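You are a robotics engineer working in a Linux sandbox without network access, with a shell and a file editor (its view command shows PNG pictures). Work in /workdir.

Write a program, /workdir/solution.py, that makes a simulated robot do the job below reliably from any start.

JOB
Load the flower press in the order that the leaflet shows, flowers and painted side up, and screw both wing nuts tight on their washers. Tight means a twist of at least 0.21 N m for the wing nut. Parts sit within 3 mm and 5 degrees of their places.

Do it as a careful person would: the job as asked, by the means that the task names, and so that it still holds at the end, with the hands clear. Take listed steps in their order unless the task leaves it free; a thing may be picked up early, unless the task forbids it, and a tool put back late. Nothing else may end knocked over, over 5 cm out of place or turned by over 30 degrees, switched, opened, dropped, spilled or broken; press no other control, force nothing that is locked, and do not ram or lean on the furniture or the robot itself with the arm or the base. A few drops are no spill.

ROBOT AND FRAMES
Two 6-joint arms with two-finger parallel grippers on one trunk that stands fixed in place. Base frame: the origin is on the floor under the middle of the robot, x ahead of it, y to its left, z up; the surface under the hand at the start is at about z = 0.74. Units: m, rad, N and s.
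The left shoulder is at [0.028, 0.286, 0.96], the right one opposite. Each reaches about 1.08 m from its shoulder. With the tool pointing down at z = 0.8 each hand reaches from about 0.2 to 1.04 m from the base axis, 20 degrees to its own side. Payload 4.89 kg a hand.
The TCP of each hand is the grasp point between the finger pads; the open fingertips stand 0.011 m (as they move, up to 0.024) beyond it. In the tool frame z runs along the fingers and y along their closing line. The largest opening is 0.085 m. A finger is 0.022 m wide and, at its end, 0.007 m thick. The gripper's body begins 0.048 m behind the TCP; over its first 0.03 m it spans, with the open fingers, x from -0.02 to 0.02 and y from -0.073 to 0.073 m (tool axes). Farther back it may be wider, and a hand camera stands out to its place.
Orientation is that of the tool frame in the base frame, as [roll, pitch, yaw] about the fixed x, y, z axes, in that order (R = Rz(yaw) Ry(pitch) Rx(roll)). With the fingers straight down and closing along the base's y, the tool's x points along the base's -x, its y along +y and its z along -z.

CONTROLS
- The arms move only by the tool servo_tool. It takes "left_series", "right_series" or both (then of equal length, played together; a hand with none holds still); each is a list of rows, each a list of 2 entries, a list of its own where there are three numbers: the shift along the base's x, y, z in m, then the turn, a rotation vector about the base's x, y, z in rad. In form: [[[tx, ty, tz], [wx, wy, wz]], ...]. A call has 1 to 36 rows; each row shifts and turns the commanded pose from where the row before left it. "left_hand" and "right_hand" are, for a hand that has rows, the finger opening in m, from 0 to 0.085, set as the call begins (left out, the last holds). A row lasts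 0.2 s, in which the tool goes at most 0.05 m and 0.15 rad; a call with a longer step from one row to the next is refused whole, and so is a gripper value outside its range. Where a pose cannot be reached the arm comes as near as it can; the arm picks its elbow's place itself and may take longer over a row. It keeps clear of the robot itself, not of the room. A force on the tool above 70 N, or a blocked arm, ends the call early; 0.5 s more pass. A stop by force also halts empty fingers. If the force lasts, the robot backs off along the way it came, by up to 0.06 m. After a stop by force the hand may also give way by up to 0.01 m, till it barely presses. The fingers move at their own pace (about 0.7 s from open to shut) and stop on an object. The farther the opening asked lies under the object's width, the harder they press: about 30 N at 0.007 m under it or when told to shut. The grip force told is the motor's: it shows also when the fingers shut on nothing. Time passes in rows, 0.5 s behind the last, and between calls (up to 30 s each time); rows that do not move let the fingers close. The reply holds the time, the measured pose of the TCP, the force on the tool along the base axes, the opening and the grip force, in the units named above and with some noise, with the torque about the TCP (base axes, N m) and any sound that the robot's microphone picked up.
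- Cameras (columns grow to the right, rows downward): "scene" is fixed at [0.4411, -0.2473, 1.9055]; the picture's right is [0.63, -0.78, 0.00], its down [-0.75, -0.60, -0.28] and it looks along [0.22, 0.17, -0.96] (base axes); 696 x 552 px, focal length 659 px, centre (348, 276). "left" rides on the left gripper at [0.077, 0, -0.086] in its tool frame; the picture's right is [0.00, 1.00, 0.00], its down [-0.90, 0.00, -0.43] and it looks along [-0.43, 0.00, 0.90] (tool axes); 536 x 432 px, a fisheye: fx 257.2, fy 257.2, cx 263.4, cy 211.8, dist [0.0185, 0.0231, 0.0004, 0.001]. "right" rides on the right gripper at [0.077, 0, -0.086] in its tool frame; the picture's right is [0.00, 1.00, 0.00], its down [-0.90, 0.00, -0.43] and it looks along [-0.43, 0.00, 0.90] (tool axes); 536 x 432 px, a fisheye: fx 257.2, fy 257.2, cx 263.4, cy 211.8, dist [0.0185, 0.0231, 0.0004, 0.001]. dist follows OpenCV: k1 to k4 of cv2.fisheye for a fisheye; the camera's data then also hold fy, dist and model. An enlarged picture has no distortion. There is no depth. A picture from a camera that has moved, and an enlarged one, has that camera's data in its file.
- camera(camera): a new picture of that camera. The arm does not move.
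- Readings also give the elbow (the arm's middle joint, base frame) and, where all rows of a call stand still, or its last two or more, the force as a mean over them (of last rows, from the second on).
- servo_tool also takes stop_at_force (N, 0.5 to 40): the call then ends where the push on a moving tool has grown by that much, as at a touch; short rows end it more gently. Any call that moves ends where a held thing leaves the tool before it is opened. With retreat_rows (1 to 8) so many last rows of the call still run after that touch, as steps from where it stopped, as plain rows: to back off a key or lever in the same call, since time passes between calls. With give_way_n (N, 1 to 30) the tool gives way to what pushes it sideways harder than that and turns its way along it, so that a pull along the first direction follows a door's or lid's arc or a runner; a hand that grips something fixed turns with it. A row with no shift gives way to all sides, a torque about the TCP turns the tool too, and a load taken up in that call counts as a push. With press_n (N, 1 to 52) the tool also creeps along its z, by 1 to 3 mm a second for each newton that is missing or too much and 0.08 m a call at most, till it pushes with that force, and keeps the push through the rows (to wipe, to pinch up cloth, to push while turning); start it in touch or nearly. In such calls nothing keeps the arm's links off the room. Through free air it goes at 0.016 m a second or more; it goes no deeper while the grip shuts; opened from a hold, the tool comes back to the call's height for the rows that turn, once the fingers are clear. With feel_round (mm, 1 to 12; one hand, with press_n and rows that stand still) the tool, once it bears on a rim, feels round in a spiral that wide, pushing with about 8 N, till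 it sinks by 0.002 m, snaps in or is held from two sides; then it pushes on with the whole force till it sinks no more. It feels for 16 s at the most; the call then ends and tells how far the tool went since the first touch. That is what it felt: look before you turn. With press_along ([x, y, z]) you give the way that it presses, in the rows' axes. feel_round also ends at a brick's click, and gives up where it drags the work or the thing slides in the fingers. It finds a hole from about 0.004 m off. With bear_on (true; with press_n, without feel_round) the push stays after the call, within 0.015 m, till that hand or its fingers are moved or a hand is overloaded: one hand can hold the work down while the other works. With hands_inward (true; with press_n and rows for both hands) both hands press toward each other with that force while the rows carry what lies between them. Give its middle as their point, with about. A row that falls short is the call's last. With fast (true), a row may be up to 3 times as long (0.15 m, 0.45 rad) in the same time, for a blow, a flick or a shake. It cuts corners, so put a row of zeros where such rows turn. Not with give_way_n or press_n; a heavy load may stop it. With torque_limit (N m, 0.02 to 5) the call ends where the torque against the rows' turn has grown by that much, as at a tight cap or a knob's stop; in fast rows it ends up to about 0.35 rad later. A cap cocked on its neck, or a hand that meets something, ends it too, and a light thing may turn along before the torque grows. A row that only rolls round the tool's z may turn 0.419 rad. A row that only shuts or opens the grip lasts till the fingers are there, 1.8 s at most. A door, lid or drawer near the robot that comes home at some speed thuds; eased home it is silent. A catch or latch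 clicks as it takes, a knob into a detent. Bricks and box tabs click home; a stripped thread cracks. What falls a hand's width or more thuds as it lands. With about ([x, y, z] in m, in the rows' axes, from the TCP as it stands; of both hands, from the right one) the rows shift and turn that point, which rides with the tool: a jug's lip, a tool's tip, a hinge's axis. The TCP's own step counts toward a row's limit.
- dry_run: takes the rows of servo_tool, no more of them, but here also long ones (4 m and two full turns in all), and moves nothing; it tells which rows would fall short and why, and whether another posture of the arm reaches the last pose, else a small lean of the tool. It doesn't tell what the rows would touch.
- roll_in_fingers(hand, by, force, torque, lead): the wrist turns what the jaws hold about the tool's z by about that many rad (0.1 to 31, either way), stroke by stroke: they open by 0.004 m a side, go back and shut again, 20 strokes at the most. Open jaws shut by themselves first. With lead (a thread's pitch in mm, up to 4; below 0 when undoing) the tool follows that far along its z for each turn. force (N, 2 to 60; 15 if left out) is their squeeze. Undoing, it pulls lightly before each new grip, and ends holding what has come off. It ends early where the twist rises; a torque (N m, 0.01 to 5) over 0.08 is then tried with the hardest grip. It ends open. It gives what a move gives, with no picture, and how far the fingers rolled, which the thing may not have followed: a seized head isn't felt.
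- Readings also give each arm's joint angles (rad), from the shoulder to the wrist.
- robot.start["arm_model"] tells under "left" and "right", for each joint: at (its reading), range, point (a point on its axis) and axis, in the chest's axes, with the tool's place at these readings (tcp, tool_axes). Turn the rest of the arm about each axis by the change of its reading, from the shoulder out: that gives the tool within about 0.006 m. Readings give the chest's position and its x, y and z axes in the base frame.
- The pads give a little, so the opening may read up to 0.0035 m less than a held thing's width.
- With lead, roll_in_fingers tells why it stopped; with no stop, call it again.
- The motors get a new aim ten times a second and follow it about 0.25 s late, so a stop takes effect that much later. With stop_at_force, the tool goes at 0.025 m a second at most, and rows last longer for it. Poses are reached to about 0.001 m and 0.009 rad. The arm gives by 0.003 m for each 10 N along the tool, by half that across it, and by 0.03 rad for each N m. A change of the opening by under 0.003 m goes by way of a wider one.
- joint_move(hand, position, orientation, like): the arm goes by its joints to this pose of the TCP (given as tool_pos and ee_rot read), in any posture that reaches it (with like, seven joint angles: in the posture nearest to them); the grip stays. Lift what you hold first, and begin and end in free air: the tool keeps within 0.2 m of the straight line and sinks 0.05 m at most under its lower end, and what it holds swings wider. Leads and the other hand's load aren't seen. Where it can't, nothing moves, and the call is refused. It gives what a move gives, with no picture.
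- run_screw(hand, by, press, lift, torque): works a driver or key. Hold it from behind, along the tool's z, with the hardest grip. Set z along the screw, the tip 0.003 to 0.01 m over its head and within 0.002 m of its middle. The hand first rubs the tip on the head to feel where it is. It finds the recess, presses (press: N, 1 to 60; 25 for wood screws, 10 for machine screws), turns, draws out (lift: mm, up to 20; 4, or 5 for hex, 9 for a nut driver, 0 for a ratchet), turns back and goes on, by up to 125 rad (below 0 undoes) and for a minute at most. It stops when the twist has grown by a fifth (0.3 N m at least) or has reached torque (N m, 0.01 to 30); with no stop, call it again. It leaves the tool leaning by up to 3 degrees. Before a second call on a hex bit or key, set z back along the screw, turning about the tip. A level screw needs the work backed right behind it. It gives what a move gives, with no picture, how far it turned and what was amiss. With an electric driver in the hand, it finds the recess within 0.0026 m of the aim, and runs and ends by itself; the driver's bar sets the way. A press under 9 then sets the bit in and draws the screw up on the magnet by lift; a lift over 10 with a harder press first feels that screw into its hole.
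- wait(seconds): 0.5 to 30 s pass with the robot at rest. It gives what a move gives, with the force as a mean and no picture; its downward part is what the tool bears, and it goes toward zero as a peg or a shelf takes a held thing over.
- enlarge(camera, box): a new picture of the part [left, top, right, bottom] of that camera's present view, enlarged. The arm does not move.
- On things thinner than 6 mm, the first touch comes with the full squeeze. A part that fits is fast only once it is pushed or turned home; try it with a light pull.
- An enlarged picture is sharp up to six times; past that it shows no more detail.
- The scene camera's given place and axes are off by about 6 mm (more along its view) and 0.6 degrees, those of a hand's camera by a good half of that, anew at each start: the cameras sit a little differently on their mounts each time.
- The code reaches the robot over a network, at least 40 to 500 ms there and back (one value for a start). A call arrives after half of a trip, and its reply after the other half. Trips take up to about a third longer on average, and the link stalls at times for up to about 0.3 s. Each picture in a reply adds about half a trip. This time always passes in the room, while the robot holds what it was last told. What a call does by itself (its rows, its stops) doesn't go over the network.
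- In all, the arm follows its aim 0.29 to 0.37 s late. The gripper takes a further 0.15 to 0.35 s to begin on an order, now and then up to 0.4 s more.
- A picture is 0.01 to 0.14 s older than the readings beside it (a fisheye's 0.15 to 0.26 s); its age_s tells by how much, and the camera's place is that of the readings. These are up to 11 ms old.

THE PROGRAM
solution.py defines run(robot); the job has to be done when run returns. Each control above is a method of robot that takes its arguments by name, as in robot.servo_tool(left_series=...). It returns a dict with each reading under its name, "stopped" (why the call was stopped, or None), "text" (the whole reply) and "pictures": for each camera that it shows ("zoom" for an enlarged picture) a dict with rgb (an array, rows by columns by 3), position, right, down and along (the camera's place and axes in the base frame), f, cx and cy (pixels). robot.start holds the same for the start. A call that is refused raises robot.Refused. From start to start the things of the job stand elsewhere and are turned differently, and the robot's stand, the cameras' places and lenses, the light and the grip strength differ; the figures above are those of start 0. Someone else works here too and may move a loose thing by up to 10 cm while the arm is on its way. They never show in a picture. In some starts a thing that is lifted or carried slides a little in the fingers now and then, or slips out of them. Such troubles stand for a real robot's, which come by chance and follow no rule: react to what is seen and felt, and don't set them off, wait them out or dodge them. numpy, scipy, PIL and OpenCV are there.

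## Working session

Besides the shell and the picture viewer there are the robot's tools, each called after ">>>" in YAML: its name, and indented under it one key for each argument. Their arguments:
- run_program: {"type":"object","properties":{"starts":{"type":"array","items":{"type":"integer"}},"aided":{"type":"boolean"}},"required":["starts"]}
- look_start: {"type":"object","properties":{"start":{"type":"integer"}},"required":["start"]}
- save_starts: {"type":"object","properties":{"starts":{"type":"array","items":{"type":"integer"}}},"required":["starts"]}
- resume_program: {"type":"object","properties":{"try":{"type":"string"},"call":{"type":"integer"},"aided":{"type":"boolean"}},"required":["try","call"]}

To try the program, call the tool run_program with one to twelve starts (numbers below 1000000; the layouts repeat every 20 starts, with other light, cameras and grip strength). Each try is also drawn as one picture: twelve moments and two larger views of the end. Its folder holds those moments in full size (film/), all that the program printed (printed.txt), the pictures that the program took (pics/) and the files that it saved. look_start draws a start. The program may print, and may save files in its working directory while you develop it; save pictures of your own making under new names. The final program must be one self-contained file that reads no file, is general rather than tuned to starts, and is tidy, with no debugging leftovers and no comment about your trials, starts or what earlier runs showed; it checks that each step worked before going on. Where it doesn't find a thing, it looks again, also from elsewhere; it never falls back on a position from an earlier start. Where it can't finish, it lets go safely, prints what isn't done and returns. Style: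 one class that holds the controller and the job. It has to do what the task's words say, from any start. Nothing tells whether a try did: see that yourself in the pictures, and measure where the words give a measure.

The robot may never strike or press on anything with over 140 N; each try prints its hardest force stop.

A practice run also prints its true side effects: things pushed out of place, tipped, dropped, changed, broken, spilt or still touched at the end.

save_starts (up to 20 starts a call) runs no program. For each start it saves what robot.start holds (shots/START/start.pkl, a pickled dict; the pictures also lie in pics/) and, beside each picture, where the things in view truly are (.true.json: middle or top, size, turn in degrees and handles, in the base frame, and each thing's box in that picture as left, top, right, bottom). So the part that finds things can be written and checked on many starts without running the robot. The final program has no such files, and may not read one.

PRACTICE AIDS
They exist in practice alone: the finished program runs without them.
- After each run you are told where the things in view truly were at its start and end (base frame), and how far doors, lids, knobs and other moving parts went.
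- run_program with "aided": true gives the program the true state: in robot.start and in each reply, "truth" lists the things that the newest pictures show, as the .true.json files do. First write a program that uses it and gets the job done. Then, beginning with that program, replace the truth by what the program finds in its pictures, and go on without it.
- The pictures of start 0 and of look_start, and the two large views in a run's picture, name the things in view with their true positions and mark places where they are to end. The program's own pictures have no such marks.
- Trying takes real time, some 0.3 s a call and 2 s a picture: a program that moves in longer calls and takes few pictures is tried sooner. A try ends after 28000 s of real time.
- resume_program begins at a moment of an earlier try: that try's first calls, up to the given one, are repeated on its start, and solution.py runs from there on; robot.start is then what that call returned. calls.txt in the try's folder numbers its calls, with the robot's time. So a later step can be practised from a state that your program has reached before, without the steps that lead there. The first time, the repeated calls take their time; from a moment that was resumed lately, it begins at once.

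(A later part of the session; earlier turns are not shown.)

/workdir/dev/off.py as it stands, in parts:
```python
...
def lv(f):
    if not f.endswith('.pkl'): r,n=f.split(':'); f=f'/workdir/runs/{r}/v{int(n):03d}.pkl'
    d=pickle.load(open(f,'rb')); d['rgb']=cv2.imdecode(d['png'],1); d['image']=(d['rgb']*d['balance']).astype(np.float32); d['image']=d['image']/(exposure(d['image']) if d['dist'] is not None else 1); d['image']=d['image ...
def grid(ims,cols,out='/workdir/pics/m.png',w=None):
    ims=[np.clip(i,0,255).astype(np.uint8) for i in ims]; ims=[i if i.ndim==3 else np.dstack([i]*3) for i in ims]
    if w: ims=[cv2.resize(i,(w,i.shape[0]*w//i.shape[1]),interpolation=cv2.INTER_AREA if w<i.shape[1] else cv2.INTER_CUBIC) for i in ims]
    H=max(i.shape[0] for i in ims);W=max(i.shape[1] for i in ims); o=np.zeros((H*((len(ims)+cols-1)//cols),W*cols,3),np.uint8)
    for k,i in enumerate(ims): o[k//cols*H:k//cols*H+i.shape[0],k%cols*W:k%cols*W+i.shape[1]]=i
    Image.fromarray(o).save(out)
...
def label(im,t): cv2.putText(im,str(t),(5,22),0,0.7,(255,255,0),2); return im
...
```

View /workdir/pics/m.png

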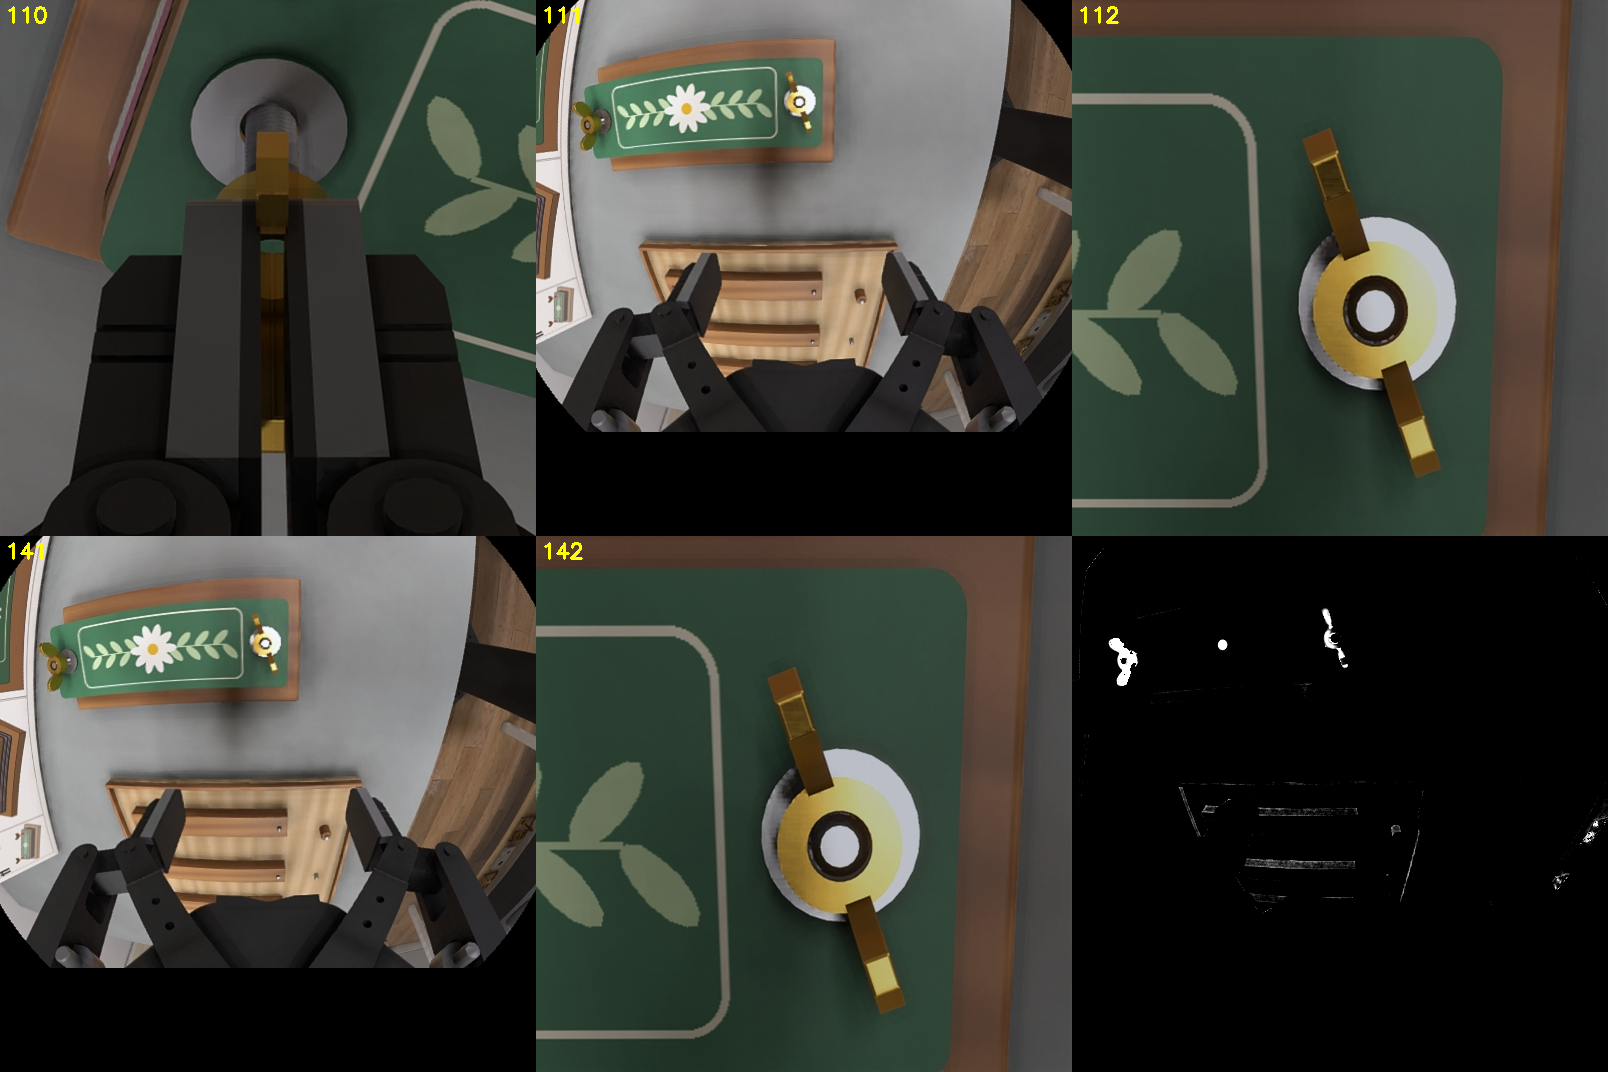

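```bash
cd /workdir/runs; sed -n '/DROP/,$p' 016_start22/log.txt | grep -v "settled\|base \[" | sed 's/stopped: stopped in//; s/; the c.*\[/ [/; s/the force on the tool changed by as much as was asked/touch/' | cut -c1-150 | head -64;  cd ../dev; python3 - <<'EOF'
from off import *
ims=[]
for r,n in ((22,30),(22,31),(22,32),(22,35),(22,38),(22,50),(25,19),(25,20),(25,21),(25,50),(25,51),(25,52)):
    v=lv(f'016_start{r}:{n}'); print(r,n,v['by'][-4:],[(t['centre'],t['yaw'],t['tilt']) for t in v['truth'] if ('pink' if r==22 else 'corrug') in t['name'] and t['centre'][1]>0])
    ims.append(label(v['image'].clip(0,255).astype(np.uint8),f'{r}:{n}'))
grid(ims,3)
EOF
```

```text
[81 130s v28] DROP pink blotter 4 18 [0.6879, 0.3134, 0.8044]
[82 131s v28] SETBACK the part has slipped out of the fingers
[86 138s v29] placed [ 0.1  0.2 -1.1 -1.9  8.   7.1] support 0.88 colour 0.01
[88 142s v30] pink blotter [([0.682, 0.288], -0.16, 0.9)]
[90 144s v31] pink blotter [([0.684, 0.29], -0.16, 0.86)]
[90 144s v31] sheet [0.6835 0.2875 0.7589] -0.136 tilt 0.378 support 0.98
[92 148s v31]  row 3 (left hand): touch [0.6833, 0.2822, 0.7852]
[92 148s v31] take short 0.0243 along 0 lean 0.17
[96 154s v31]  row 6 (left hand): touch [0.6824, 0.2889, 0.7808]
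[96 154s v31] take short 0.0243 along 0 lean 0.0
[100 161s v31]  row 6 (left hand): touch [0.6061, 0.298, 0.7805]
[100 161s v31] take short 0.0244 along -0.079 lean 0.0
[104 168s v31]  row 7 (left hand): touch [0.7609, 0.2768, 0.7808]
[104 168s v31] take short 0.0239 along 0.079 lean 0.0
[109 175s v31] pushed -1 0.0002 [ 0.0208 -0.0011  0.    ] [-0.2, -0.6, 0.3]
[113 179s v32] pink blotter [([0.666, 0.283], -0.1, 0.89)]
[115 181s v33] pink blotter [([0.666, 0.285], -0.1, 0.89)]
[115 181s v33] sheet [0.6646 0.283  0.7573] -0.128 tilt 0.308 support 1.0
[117 185s v33]  row 2 (left hand): touch [0.6642, 0.2773, 0.7858]
[117 185s v33] take short 0.0247 along 0 lean 0.17
[122 192s v33]  row 5 (left hand): touch [0.6644, 0.283, 0.7809]
[122 192s v33] take short 0.0242 along 0 lean 0.0
[126 199s v33]  row 10 (left hand): touch; the  [0.5859, 0.2945, 0.7669]
[126 199s v33] take short 0.0104 along -0.079 lean 0.0
[127 201s v33] grip 0.0477 6.1 [-1.1, -0.3, 10.8] [-79.53   0.     9.63]
[128 203s v33]  row 5 (left hand): the held thing left the tool [0.5867, 0.2954, 0.7762]
[128 203s v33] SETBACK the part has slipped out of the fingers
[132 210s v34] placed [ 0.1  0.2 -1.2  2.1  8.6  6.6] support 0.88 colour 0.01
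[134 214s v35] pink blotter [([0.672, 0.285], -0.05, 0.91)]
[136 217s v36] pink blotter [([0.674, 0.285], -0.05, 0.91)]
[136 217s v36] sheet [0.6737 0.2837 0.7596] -0.036 tilt 0.275 support 0.98
[139 221s v36]  row 2 (left hand): touch [0.674, 0.2788, 0.7865]
[139 221s v36] take short 0.0222 along 0 lean 0.17
[143 227s v36]  row 6 (left hand): touch [0.6729, 0.2831, 0.7807]
[143 227s v36] take short 0.0208 along 0 lean 0.0
[147 233s v36]  row 6 (left hand): touch [0.5959, 0.2873, 0.7807]
[147 233s v36] take short 0.0231 along -0.079 lean 0.0
[151 240s v36]  row 6 (left hand): touch [0.7522, 0.2809, 0.7806]
[151 240s v36] take short 0.0184 along 0.079 lean 0.0
[156 247s v36]  row 3 (left hand): touch [0.7685, 0.2979, 0.7886]
[156 247s v36] pushed -1 0.0009 [0.0031 0.0013 0.0002] [-0.2, -1.0, 0.0]
[160 251s v37] pink blotter [([0.672, 0.284], -0.05, 0.9)]
[160 251s v37] sheet [0.6705 0.2835 0.7589] -0.034 tilt 0.263 support 0.97
[164 257s v37]  row 3 (left hand): touch [0.6706, 0.2782, 0.7856]
[164 257s v37] take short 0.0216 along 0 lean 0.17
[170 265s v37]  row 6 (left hand): touch [0.6701, 0.2824, 0.7806]
[170 265s v37] take short 0.0211 along 0 lean 0.0
[176 273s v37]  row 5 (left hand): touch [0.5922, 0.2862, 0.7808]
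[176 273s v37] take short 0.0235 along -0.079 lean 0.0
[180 280s v37]  row 6 (left hand): touch [0.7496, 0.2802, 0.7808]
[180 280s v37] take short 0.019 along 0.079 lean 0.0
[186 289s v37] pushed -1 0.0016 [ 0.0216 -0.0004 -0.0004] [0.0, -0.3, -1.2]
[190 293s v38] pink blotter [([0.653, 0.283], -0.05, 0.91)]
[192 294s v39] pink blotter [([0.653, 0.283], -0.05, 0.93)]
[192 294s v39] sheet [0.6509 0.2829 0.7574] -0.054 tilt 0.26 support 1.0
[194 298s v39]  row 2 (left hand): touch [0.6494, 0.2778, 0.7854]
[194 298s v39] take short 0.0228 along 0 lean 0.17
[198 304s v39]  row 5 (left hand): touch [0.6508, 0.2828, 0.7807]
[198 304s v39] take short 0.0226 along 0 lean 0.0
[202 311s v39]  row 9 (left hand): touch [0.5728, 0.2867, 0.767]
[202 311s v39] take short 0.0105 along -0.079 lean 0.0
[203 313s v39] grip 0.0471 7.7 [-1.9, 6.0, 14.3] [-78.14   0.     9.56]
[204 314s v39]  row 4 (left hand): the held thing left the tool [0.5724, 0.2889, 0.7758]
[204 314s v39] SETBACK the part has slipped out of the fingers
22 30 ['pick_sheet', 'find', 'look_from', 'look'] [([0.684, 0.288, 0.758], -8.0, 21)]
22 31 ['find', 'measure_sheet', 'look_from', 'look'] [([0.684, 0.288, 0.758], -8.0, 21)]
22 32 ['pick_sheet', 'measure_sheet', 'look_from', 'look'] [([0.664, 0.283, 0.757], -7.0, 17)]
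22 35 ['pick_sheet', 'find', 'look_from', 'look'] [([0.674, 0.284, 0.759], -2.0, 15)]
22 38 ['pick_sheet', 'measure_sheet', 'look_from', 'look'] [([0.651, 0.283, 0.757], -3.0, 15)]
22 50 ['pick_sheet', 'find', 'look_from', 'look'] [([0.648, 0.279, 0.758], -1.0, 14)]
25 19 ['inspect', 'look_over', 'look_from', 'look'] [([0.628, 0.186, 0.762], -5.0, 23), ([0.62, 0.202, 0.76], -3.0, 22)]
25 20 ['pick_sheet', 'find', 'look_from', 'look'] [([0.628, 0.186, 0.762], -5.0, 23), ([0.62, 0.202, 0.76], -3.0, 22)]
25 21 ['find', 'measure_sheet', 'look_from', 'look'] [([0.628, 0.186, 0.762], -5.0, 23), ([0.62, 0.202, 0.76], -3.0, 22)]
25 50 ['pick_sheet', 'find', 'look_from', 'look'] [([0.628, 0.186, 0.762], -5.0, 23), ([0.62, 0.202, 0.76], -3.0, 22)]
25 51 ['find', 'measure_sheet', 'look_from', 'look'] [([0.628, 0.186, 0.762], -5.0, 23), ([0.62, 0.202, 0.76], -3.0, 22)]
25 52 ['pick_sheet', 'find', 'look_from', 'look'] [([0.628, 0.186, 0.762], -5.0, 23), ([0.62, 0.202, 0.76], -3.0, 22)]
```

View /workdir/pics/m.png

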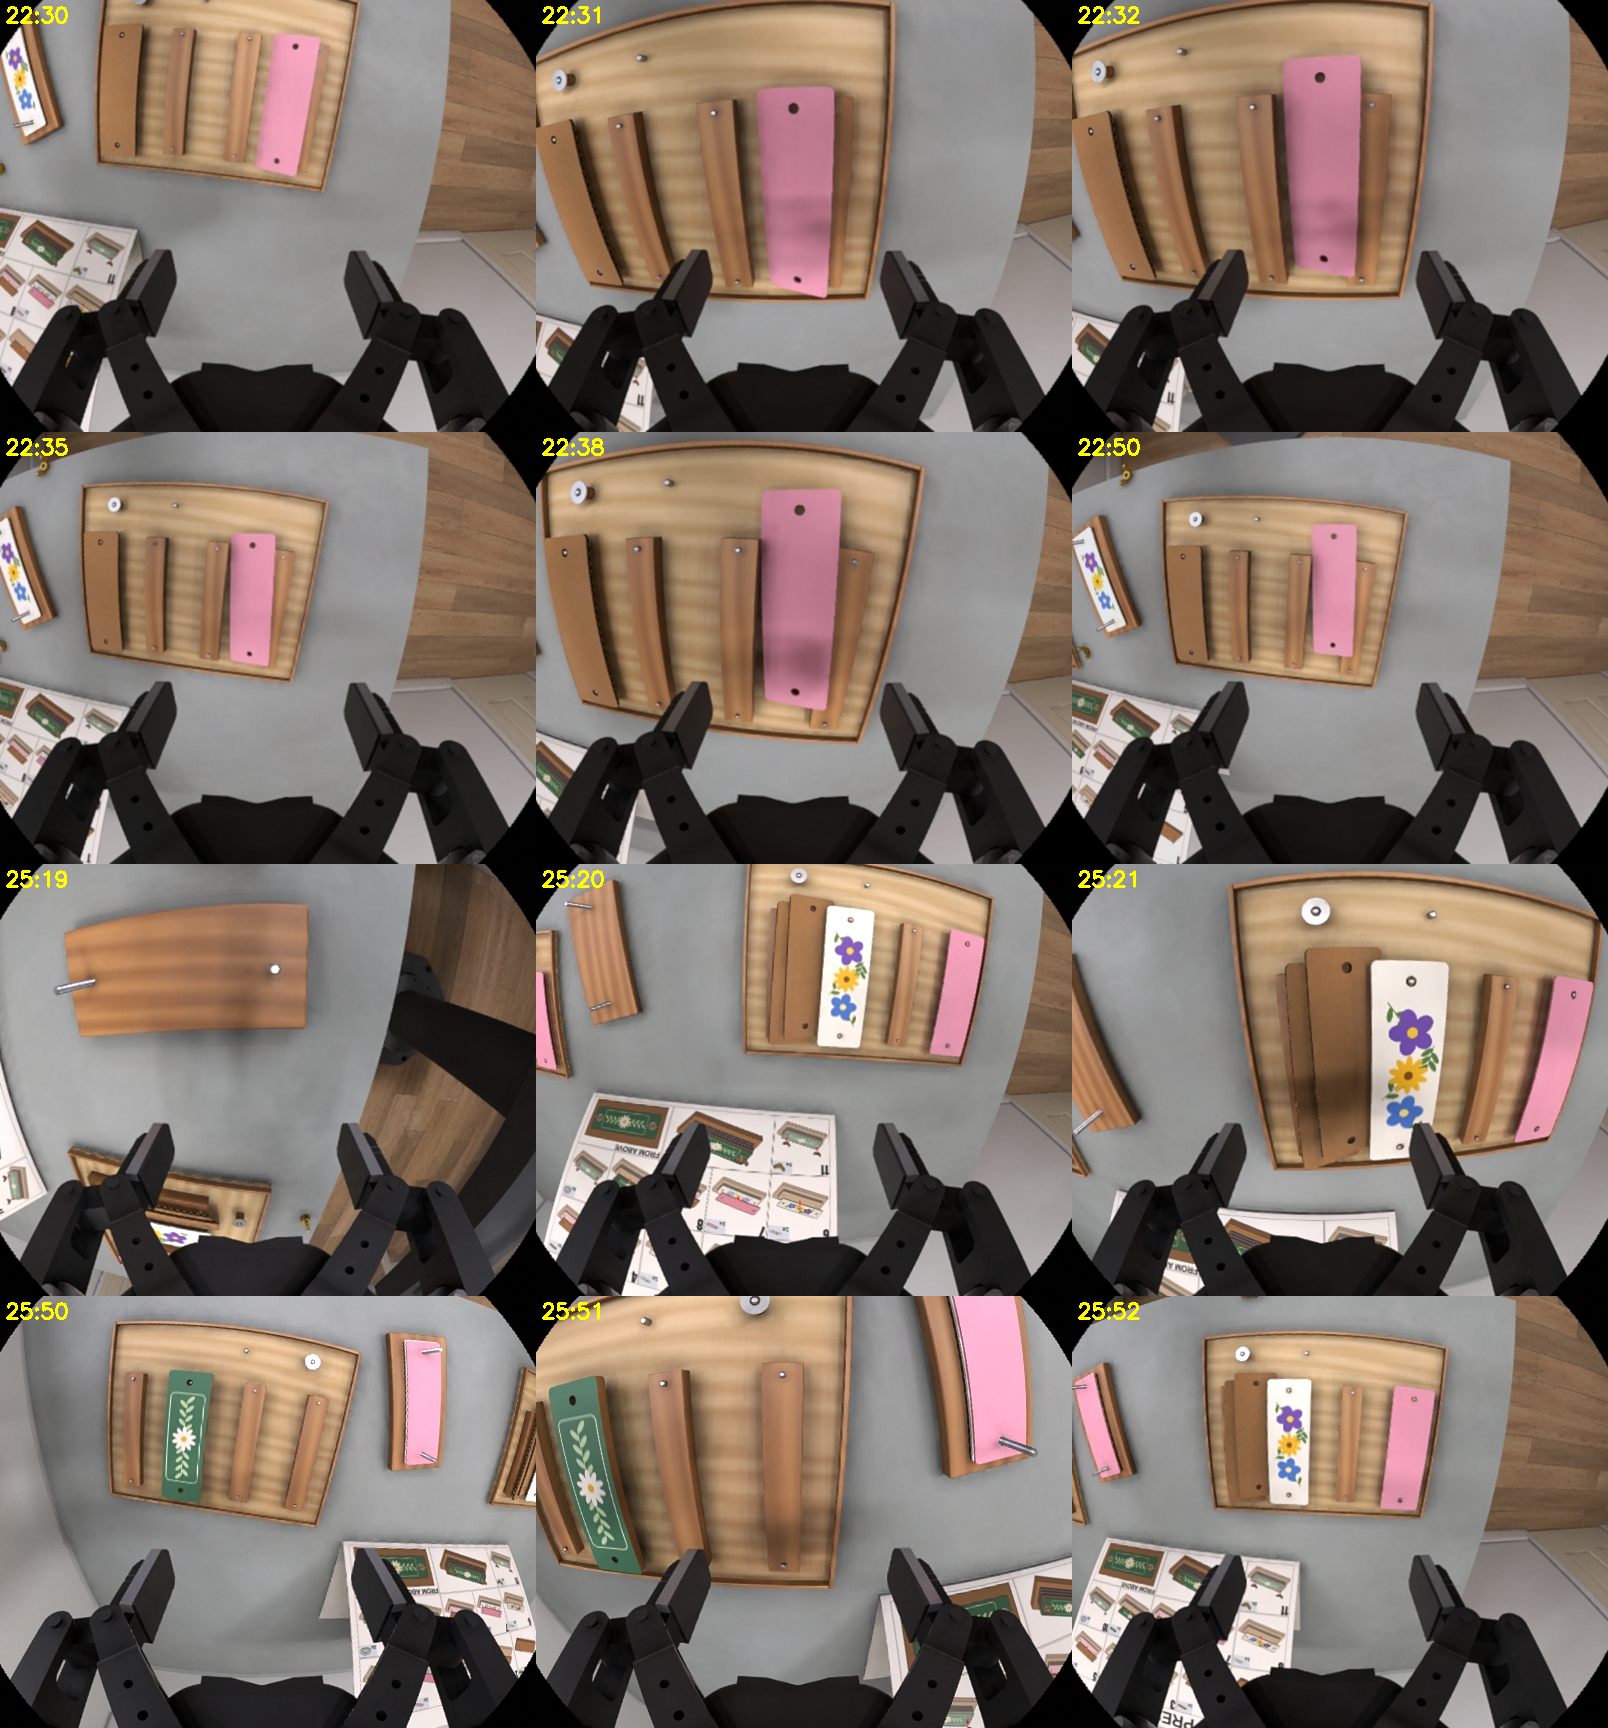

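```bash
cd /workdir/runs; for s in 21 25 27; do echo == $s; grep -A22 "DROP" 016_start$s/log.txt | grep "DROP\|sheet \[\|take short\|grip \|pushed\|held \[\|small" | cut -c1-130; done; ls 016_start22/ck*; sed -n '/DROP spacer/,/STEP/p' 016_start25/log.txt | grep "spacer \[\|sheet" | cut -c1-150;  sed -n '/STEP layer 4/,$p' 016_start25/log.txt | grep "spacer \[\|sheet" | cut -c1-150 | head -14
```

```text
== 21
[43 68s v18] DROP spacer 4 16 [0.6024, 0.2817, 0.8048]
[52 81s v21] sheet [0.6062 0.2608 0.7635] 0.302 tilt 0.401 support 0.85
[54 86s v21] take short 0.0159 along 0 lean 0.4
[57 92s v21] take short 0.0219 along 0 lean 0.0
[61 99s v21] take short 0.0189 along -0.079 lean 0.0
[65 106s v21] take short 0.024 along 0.079 lean 0.0
[70 114s v21] pushed -1 -0.0011 [ 0.023   0.0001 -0.0003] [0.3, -0.4, -0.6]
[108 178s v28] DROP flower blotter 8 14 [0.6265, 0.1051, 0.8416]
[117 191s v31] sheet [0.6297 0.0561 0.7521] 0.192 tilt 0.251 support 0.95
[121 198s v31] take short 0.0071 along 0 lean 0.17
[122 200s v31] grip 0.0539 31.9 [-0.2, 3.3, 2.4] [-0.83  0.   12.56]
[124 203s v32] held [-1.18 -0.48 13.17] [-118.   40.    4.] support 0.81
[127 207s v33] held [-0.87 -0.42 13.53] [-108.   39.    4.] support 0.83
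[136 223s v36] sheet [0.576  0.3533 0.7643] 0.341 tilt 0.006 support 0.94
[269 442s v74] DROP washer 7 11 [0.6141, -0.1846, 0.8293]
[275 450s v76] small washer [ 0.685  -0.1161  0.7536] -0.305 support 0.27
[285 465s v81] small washer [0.5392 0.1102 0.7629] -0.0 support 1.0
[291 472s v85] small washer [0.5393 0.1101 0.7626] -0.0 support 1.0
[294 478s v85] take short -0.001 along 0.0 lean 0.0
[295 479s v85] grip 0.0169 20.5 [-0.5, 0.5, -0.2] [-0.19  0.   14.66]
[298 483s v87] held [-0.18 -0.   16.04] [ 3.  3. -2.] support 0.66
[306 494s v89] small washer [ 0.6853 -0.1159  0.7877] -0.322 support 0.88
== 25
[43 83s v18] DROP spacer 8 16 [0.6202, 0.2053, 0.826]
[52 100s v21] sheet [0.6193 0.1892 0.7752] -0.065 tilt 0.058 support 0.53
[58 110s v24] sheet [ 0.5667 -0.1003  0.7686] 0.128 tilt 0.105 support 0.52
[62 120s v26] sheet [0.6193 0.1892 0.775 ] -0.065 tilt 0.047 support 0.51
[68 131s v29] sheet [ 0.5675 -0.0997  0.7711] 0.118 tilt 0.049 support 0.53
[73 144s v31] sheet [ 0.6401 -0.322   0.7656] -0.173 tilt 0.01 support 0.98
[77 152s v31] take short 0.0015 along 0 lean 0.0
[124 242s v43] DROP pink blotter 2 12 [0.6542, -0.2455, 0.7804]
[133 258s v46] sheet [ 0.6542 -0.2462  0.7638] -0.17 tilt 0.003 support 0.94
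[136 265s v46] take short 0.0009 along 0 lean 0.0
[137 267s v46] grip 0.0541 19.2 [-0.6, 0.3, -0.1] [0.29 0.   8.52]
[139 270s v47] held [-0.53 -0.72  8.64] [14. -1.  0.] support 0.86
[143 276s v48] held [-0.43 -0.59  8.59] [19. -1.  0.] support 0.85
[152 295s v51] sheet [ 0.6631 -0.2323  0.7623] -0.174 tilt 0.028 support 0.62
== 27
[199 292s v59] DROP top board 12 18 [0.6534, -0.1245, 0.8248]
[208 304s v62] sheet [ 0.6537 -0.0796  0.7487] 0.453 tilt 0.009 support 0.96
[211 309s v62] take short 0.0097 along 0 lean 0.0
[212 311s v62] grip 0.054 38.4 [-0.2, 0.8, 3.2] [-0.28  0.   10.34]
[214 314s v63] held [-0.38  0.09 12.47] [-8.  6. -0.] support 0.91
[217 317s v64] held [-0.71  0.51 12.4 ] [-6.  5. -2.] support 0.9
[228 333s v68] small washer [0.5251 0.2359 0.7625] 0.0 support 1.0
[239 346s v72] DROP washer 5 11 [0.558, 0.2088, 0.8289]
[245 352s v74] small washer [0.7086 0.0834 0.782 ] 0.641 support 0.5
[255 364s v79] small washer [ 0.5436 -0.2404  0.7625] 0.0 support 0.98
[261 370s v83] small washer [ 0.5435 -0.2402  0.7626] 0.0 support 0.99
[264 374s v83] take short -0.001 along 0.0 lean 0.0
[265 376s v83] grip 0.0175 25.3 [0.5, 0.3, 0.6] [-0.69  0.   14.63]
[268 380s v85] held [-0.69 -0.   15.28] [12. -7. -1.] support 0.94
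016_start22/ck_0.pkl
016_start22/ck_17.pkl
016_start22/ck_34.pkl
016_start22/ck_52.pkl
016_start22/ck_72.pkl
016_start22/ck_end.pkl
[50 97s v20] spacer [([0.625, 0.187], -0.1, 0.63), ([0.581, -0.049], 0.1, 0.42), ([0.651, 0.311], 0.0, 0.33)]
[52 100s v21] spacer [([0.619, 0.189], -0.05, 0.51)]
[52 100s v21] sheet [0.6193 0.1892 0.7752] -0.065 tilt 0.058 support 0.53
[54 105s v22] spacer [([0.573, -0.065], 0.1, 0.37)]
[56 108s v23] spacer [([0.575, -0.097], 0.1, 0.42), ([0.565, -0.053], 0.1, 0.26)]
[58 110s v24] spacer [([0.575, -0.099], 0.1, 0.41)]
[58 110s v24] sheet [ 0.5667 -0.1003  0.7686] 0.128 tilt 0.105 support 0.52
[60 117s v25] spacer [([0.622, 0.188], -0.05, 0.53), ([0.578, -0.044], 0.1, 0.43), ([0.648, 0.318], 0.0, 0.33)]
[62 120s v26] spacer [([0.618, 0.19], -0.05, 0.48)]
[62 120s v26] sheet [0.6193 0.1892 0.775 ] -0.065 tilt 0.047 support 0.51
[64 126s v27] spacer [([0.572, -0.066], 0.1, 0.39)]
[66 128s v28] spacer [([0.574, -0.098], 0.1, 0.42), ([0.564, -0.054], 0.1, 0.26)]
[68 131s v29] spacer [([0.574, -0.1], 0.1, 0.43)]
[68 131s v29] sheet [ 0.5675 -0.0997  0.7711] 0.118 tilt 0.049 support 0.53
[71 140s v30] spacer [([0.64, -0.322], -0.16, 0.56), ([0.584, -0.112], 0.16, 0.42), ([0.588, -0.066], 0.0, 0.29)]
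[73 144s v31] spacer [([0.64, -0.322], -0.16, 0.53)]
[73 144s v31] sheet [ 0.6401 -0.322   0.7656] -0.173 tilt 0.01 support 0.98
[150 291s v50] spacer [([0.668, -0.236], -0.16, 0.4), ([0.624, -0.486], -0.21, 0.34), ([0.652, -0.326], -0.21, 0.32)]
[152 295s v51] spacer [([0.664, -0.232], -0.16, 0.42)]
[152 295s v51] sheet [ 0.6631 -0.2323  0.7623] -0.174 tilt 0.028 support 0.62
[155 303s v52] spacer [([0.622, 0.188], -0.05, 0.53), ([0.574, -0.036], 0.21, 0.39), ([0.648, 0.316], 0.0, 0.34)]
[157 307s v53] spacer [([0.62, 0.19], -0.05, 0.48)]
[157 307s v53] sheet [0.6194 0.1889 0.7755] -0.066 tilt 0.052 support 0.52
[160 316s v54] spacer [([0.632, -0.464], -0.21, 0.31), ([0.674, -0.236], -0.16, 0.29), ([0.72, -0.302], 1.41, 0.27)]
[163 324s v55] spacer [([0.628, 0.188], -0.05, 0.63), ([0.584, -0.038], 0.0, 0.41), ([0.63, 0.312], 0.0, 0.29)]
[165 328s v56] spacer [([0.62, 0.188], -0.1, 0.49)]
[165 328s v56] sheet [0.6198 0.1891 0.7756] -0.067 tilt 0.056 support 0.54
[167 333s v57] spacer [([0.566, -0.048], -0.1, 0.19)]
[170 341s v58] spacer [([0.664, -0.234], -0.16, 0.42), ([0.646, -0.32], -0.16, 0.36), ([0.59, -0.476], -0.16, 0.32)]
[172 345s v59] spacer [([0.664, -0.232], -0.16, 0.44)]
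[172 345s v59] sheet [ 0.6621 -0.2324  0.7577] -0.163 tilt 0.092 support 0.54
```

```bash
cd /workdir; wc -l dev/main.py dev/hooks.py; ls dev; ls runs | tail -30
```

```text
 1104 dev/main.py
   57 dev/hooks.py
 1161 total
__pycache__
base.py
build.sh
col.py
e1.py
e2.py
e3.py
e4.py
ed.py
hooks.py
lay.py
leaf.py
main.py
main_v1.py
main_v2.py
main_v3.py
main_v4.py
mont.py
off.py
show.py
t1.py
t10.py
t11.py
t12.py
t13.py
t14.py
t15.py
t16.py
t17.py
t18.py
t2.py
t3.py
t4.py
t5.py
t6.py
t7.py
t8.py
t9.py
v0.py
x.pkl
x1.py
x2.py
x3.py
x4.py
x5.py
x6.py
x7.py
xb.pkl
011_start12
011_start13
011_start14
011_start18
011_start3
011_start4
011_start5
011_start7
011_start8
011_start9
012_start12
013_start4
014_start12
015_start4
016_start20
016_start21
016_start22
016_start23
016_start25
016_start26
016_start27
016_start29
016_start30
016_start34
016_start35
016_start36
018_start100
018_start110
018_start115
018_start116
```

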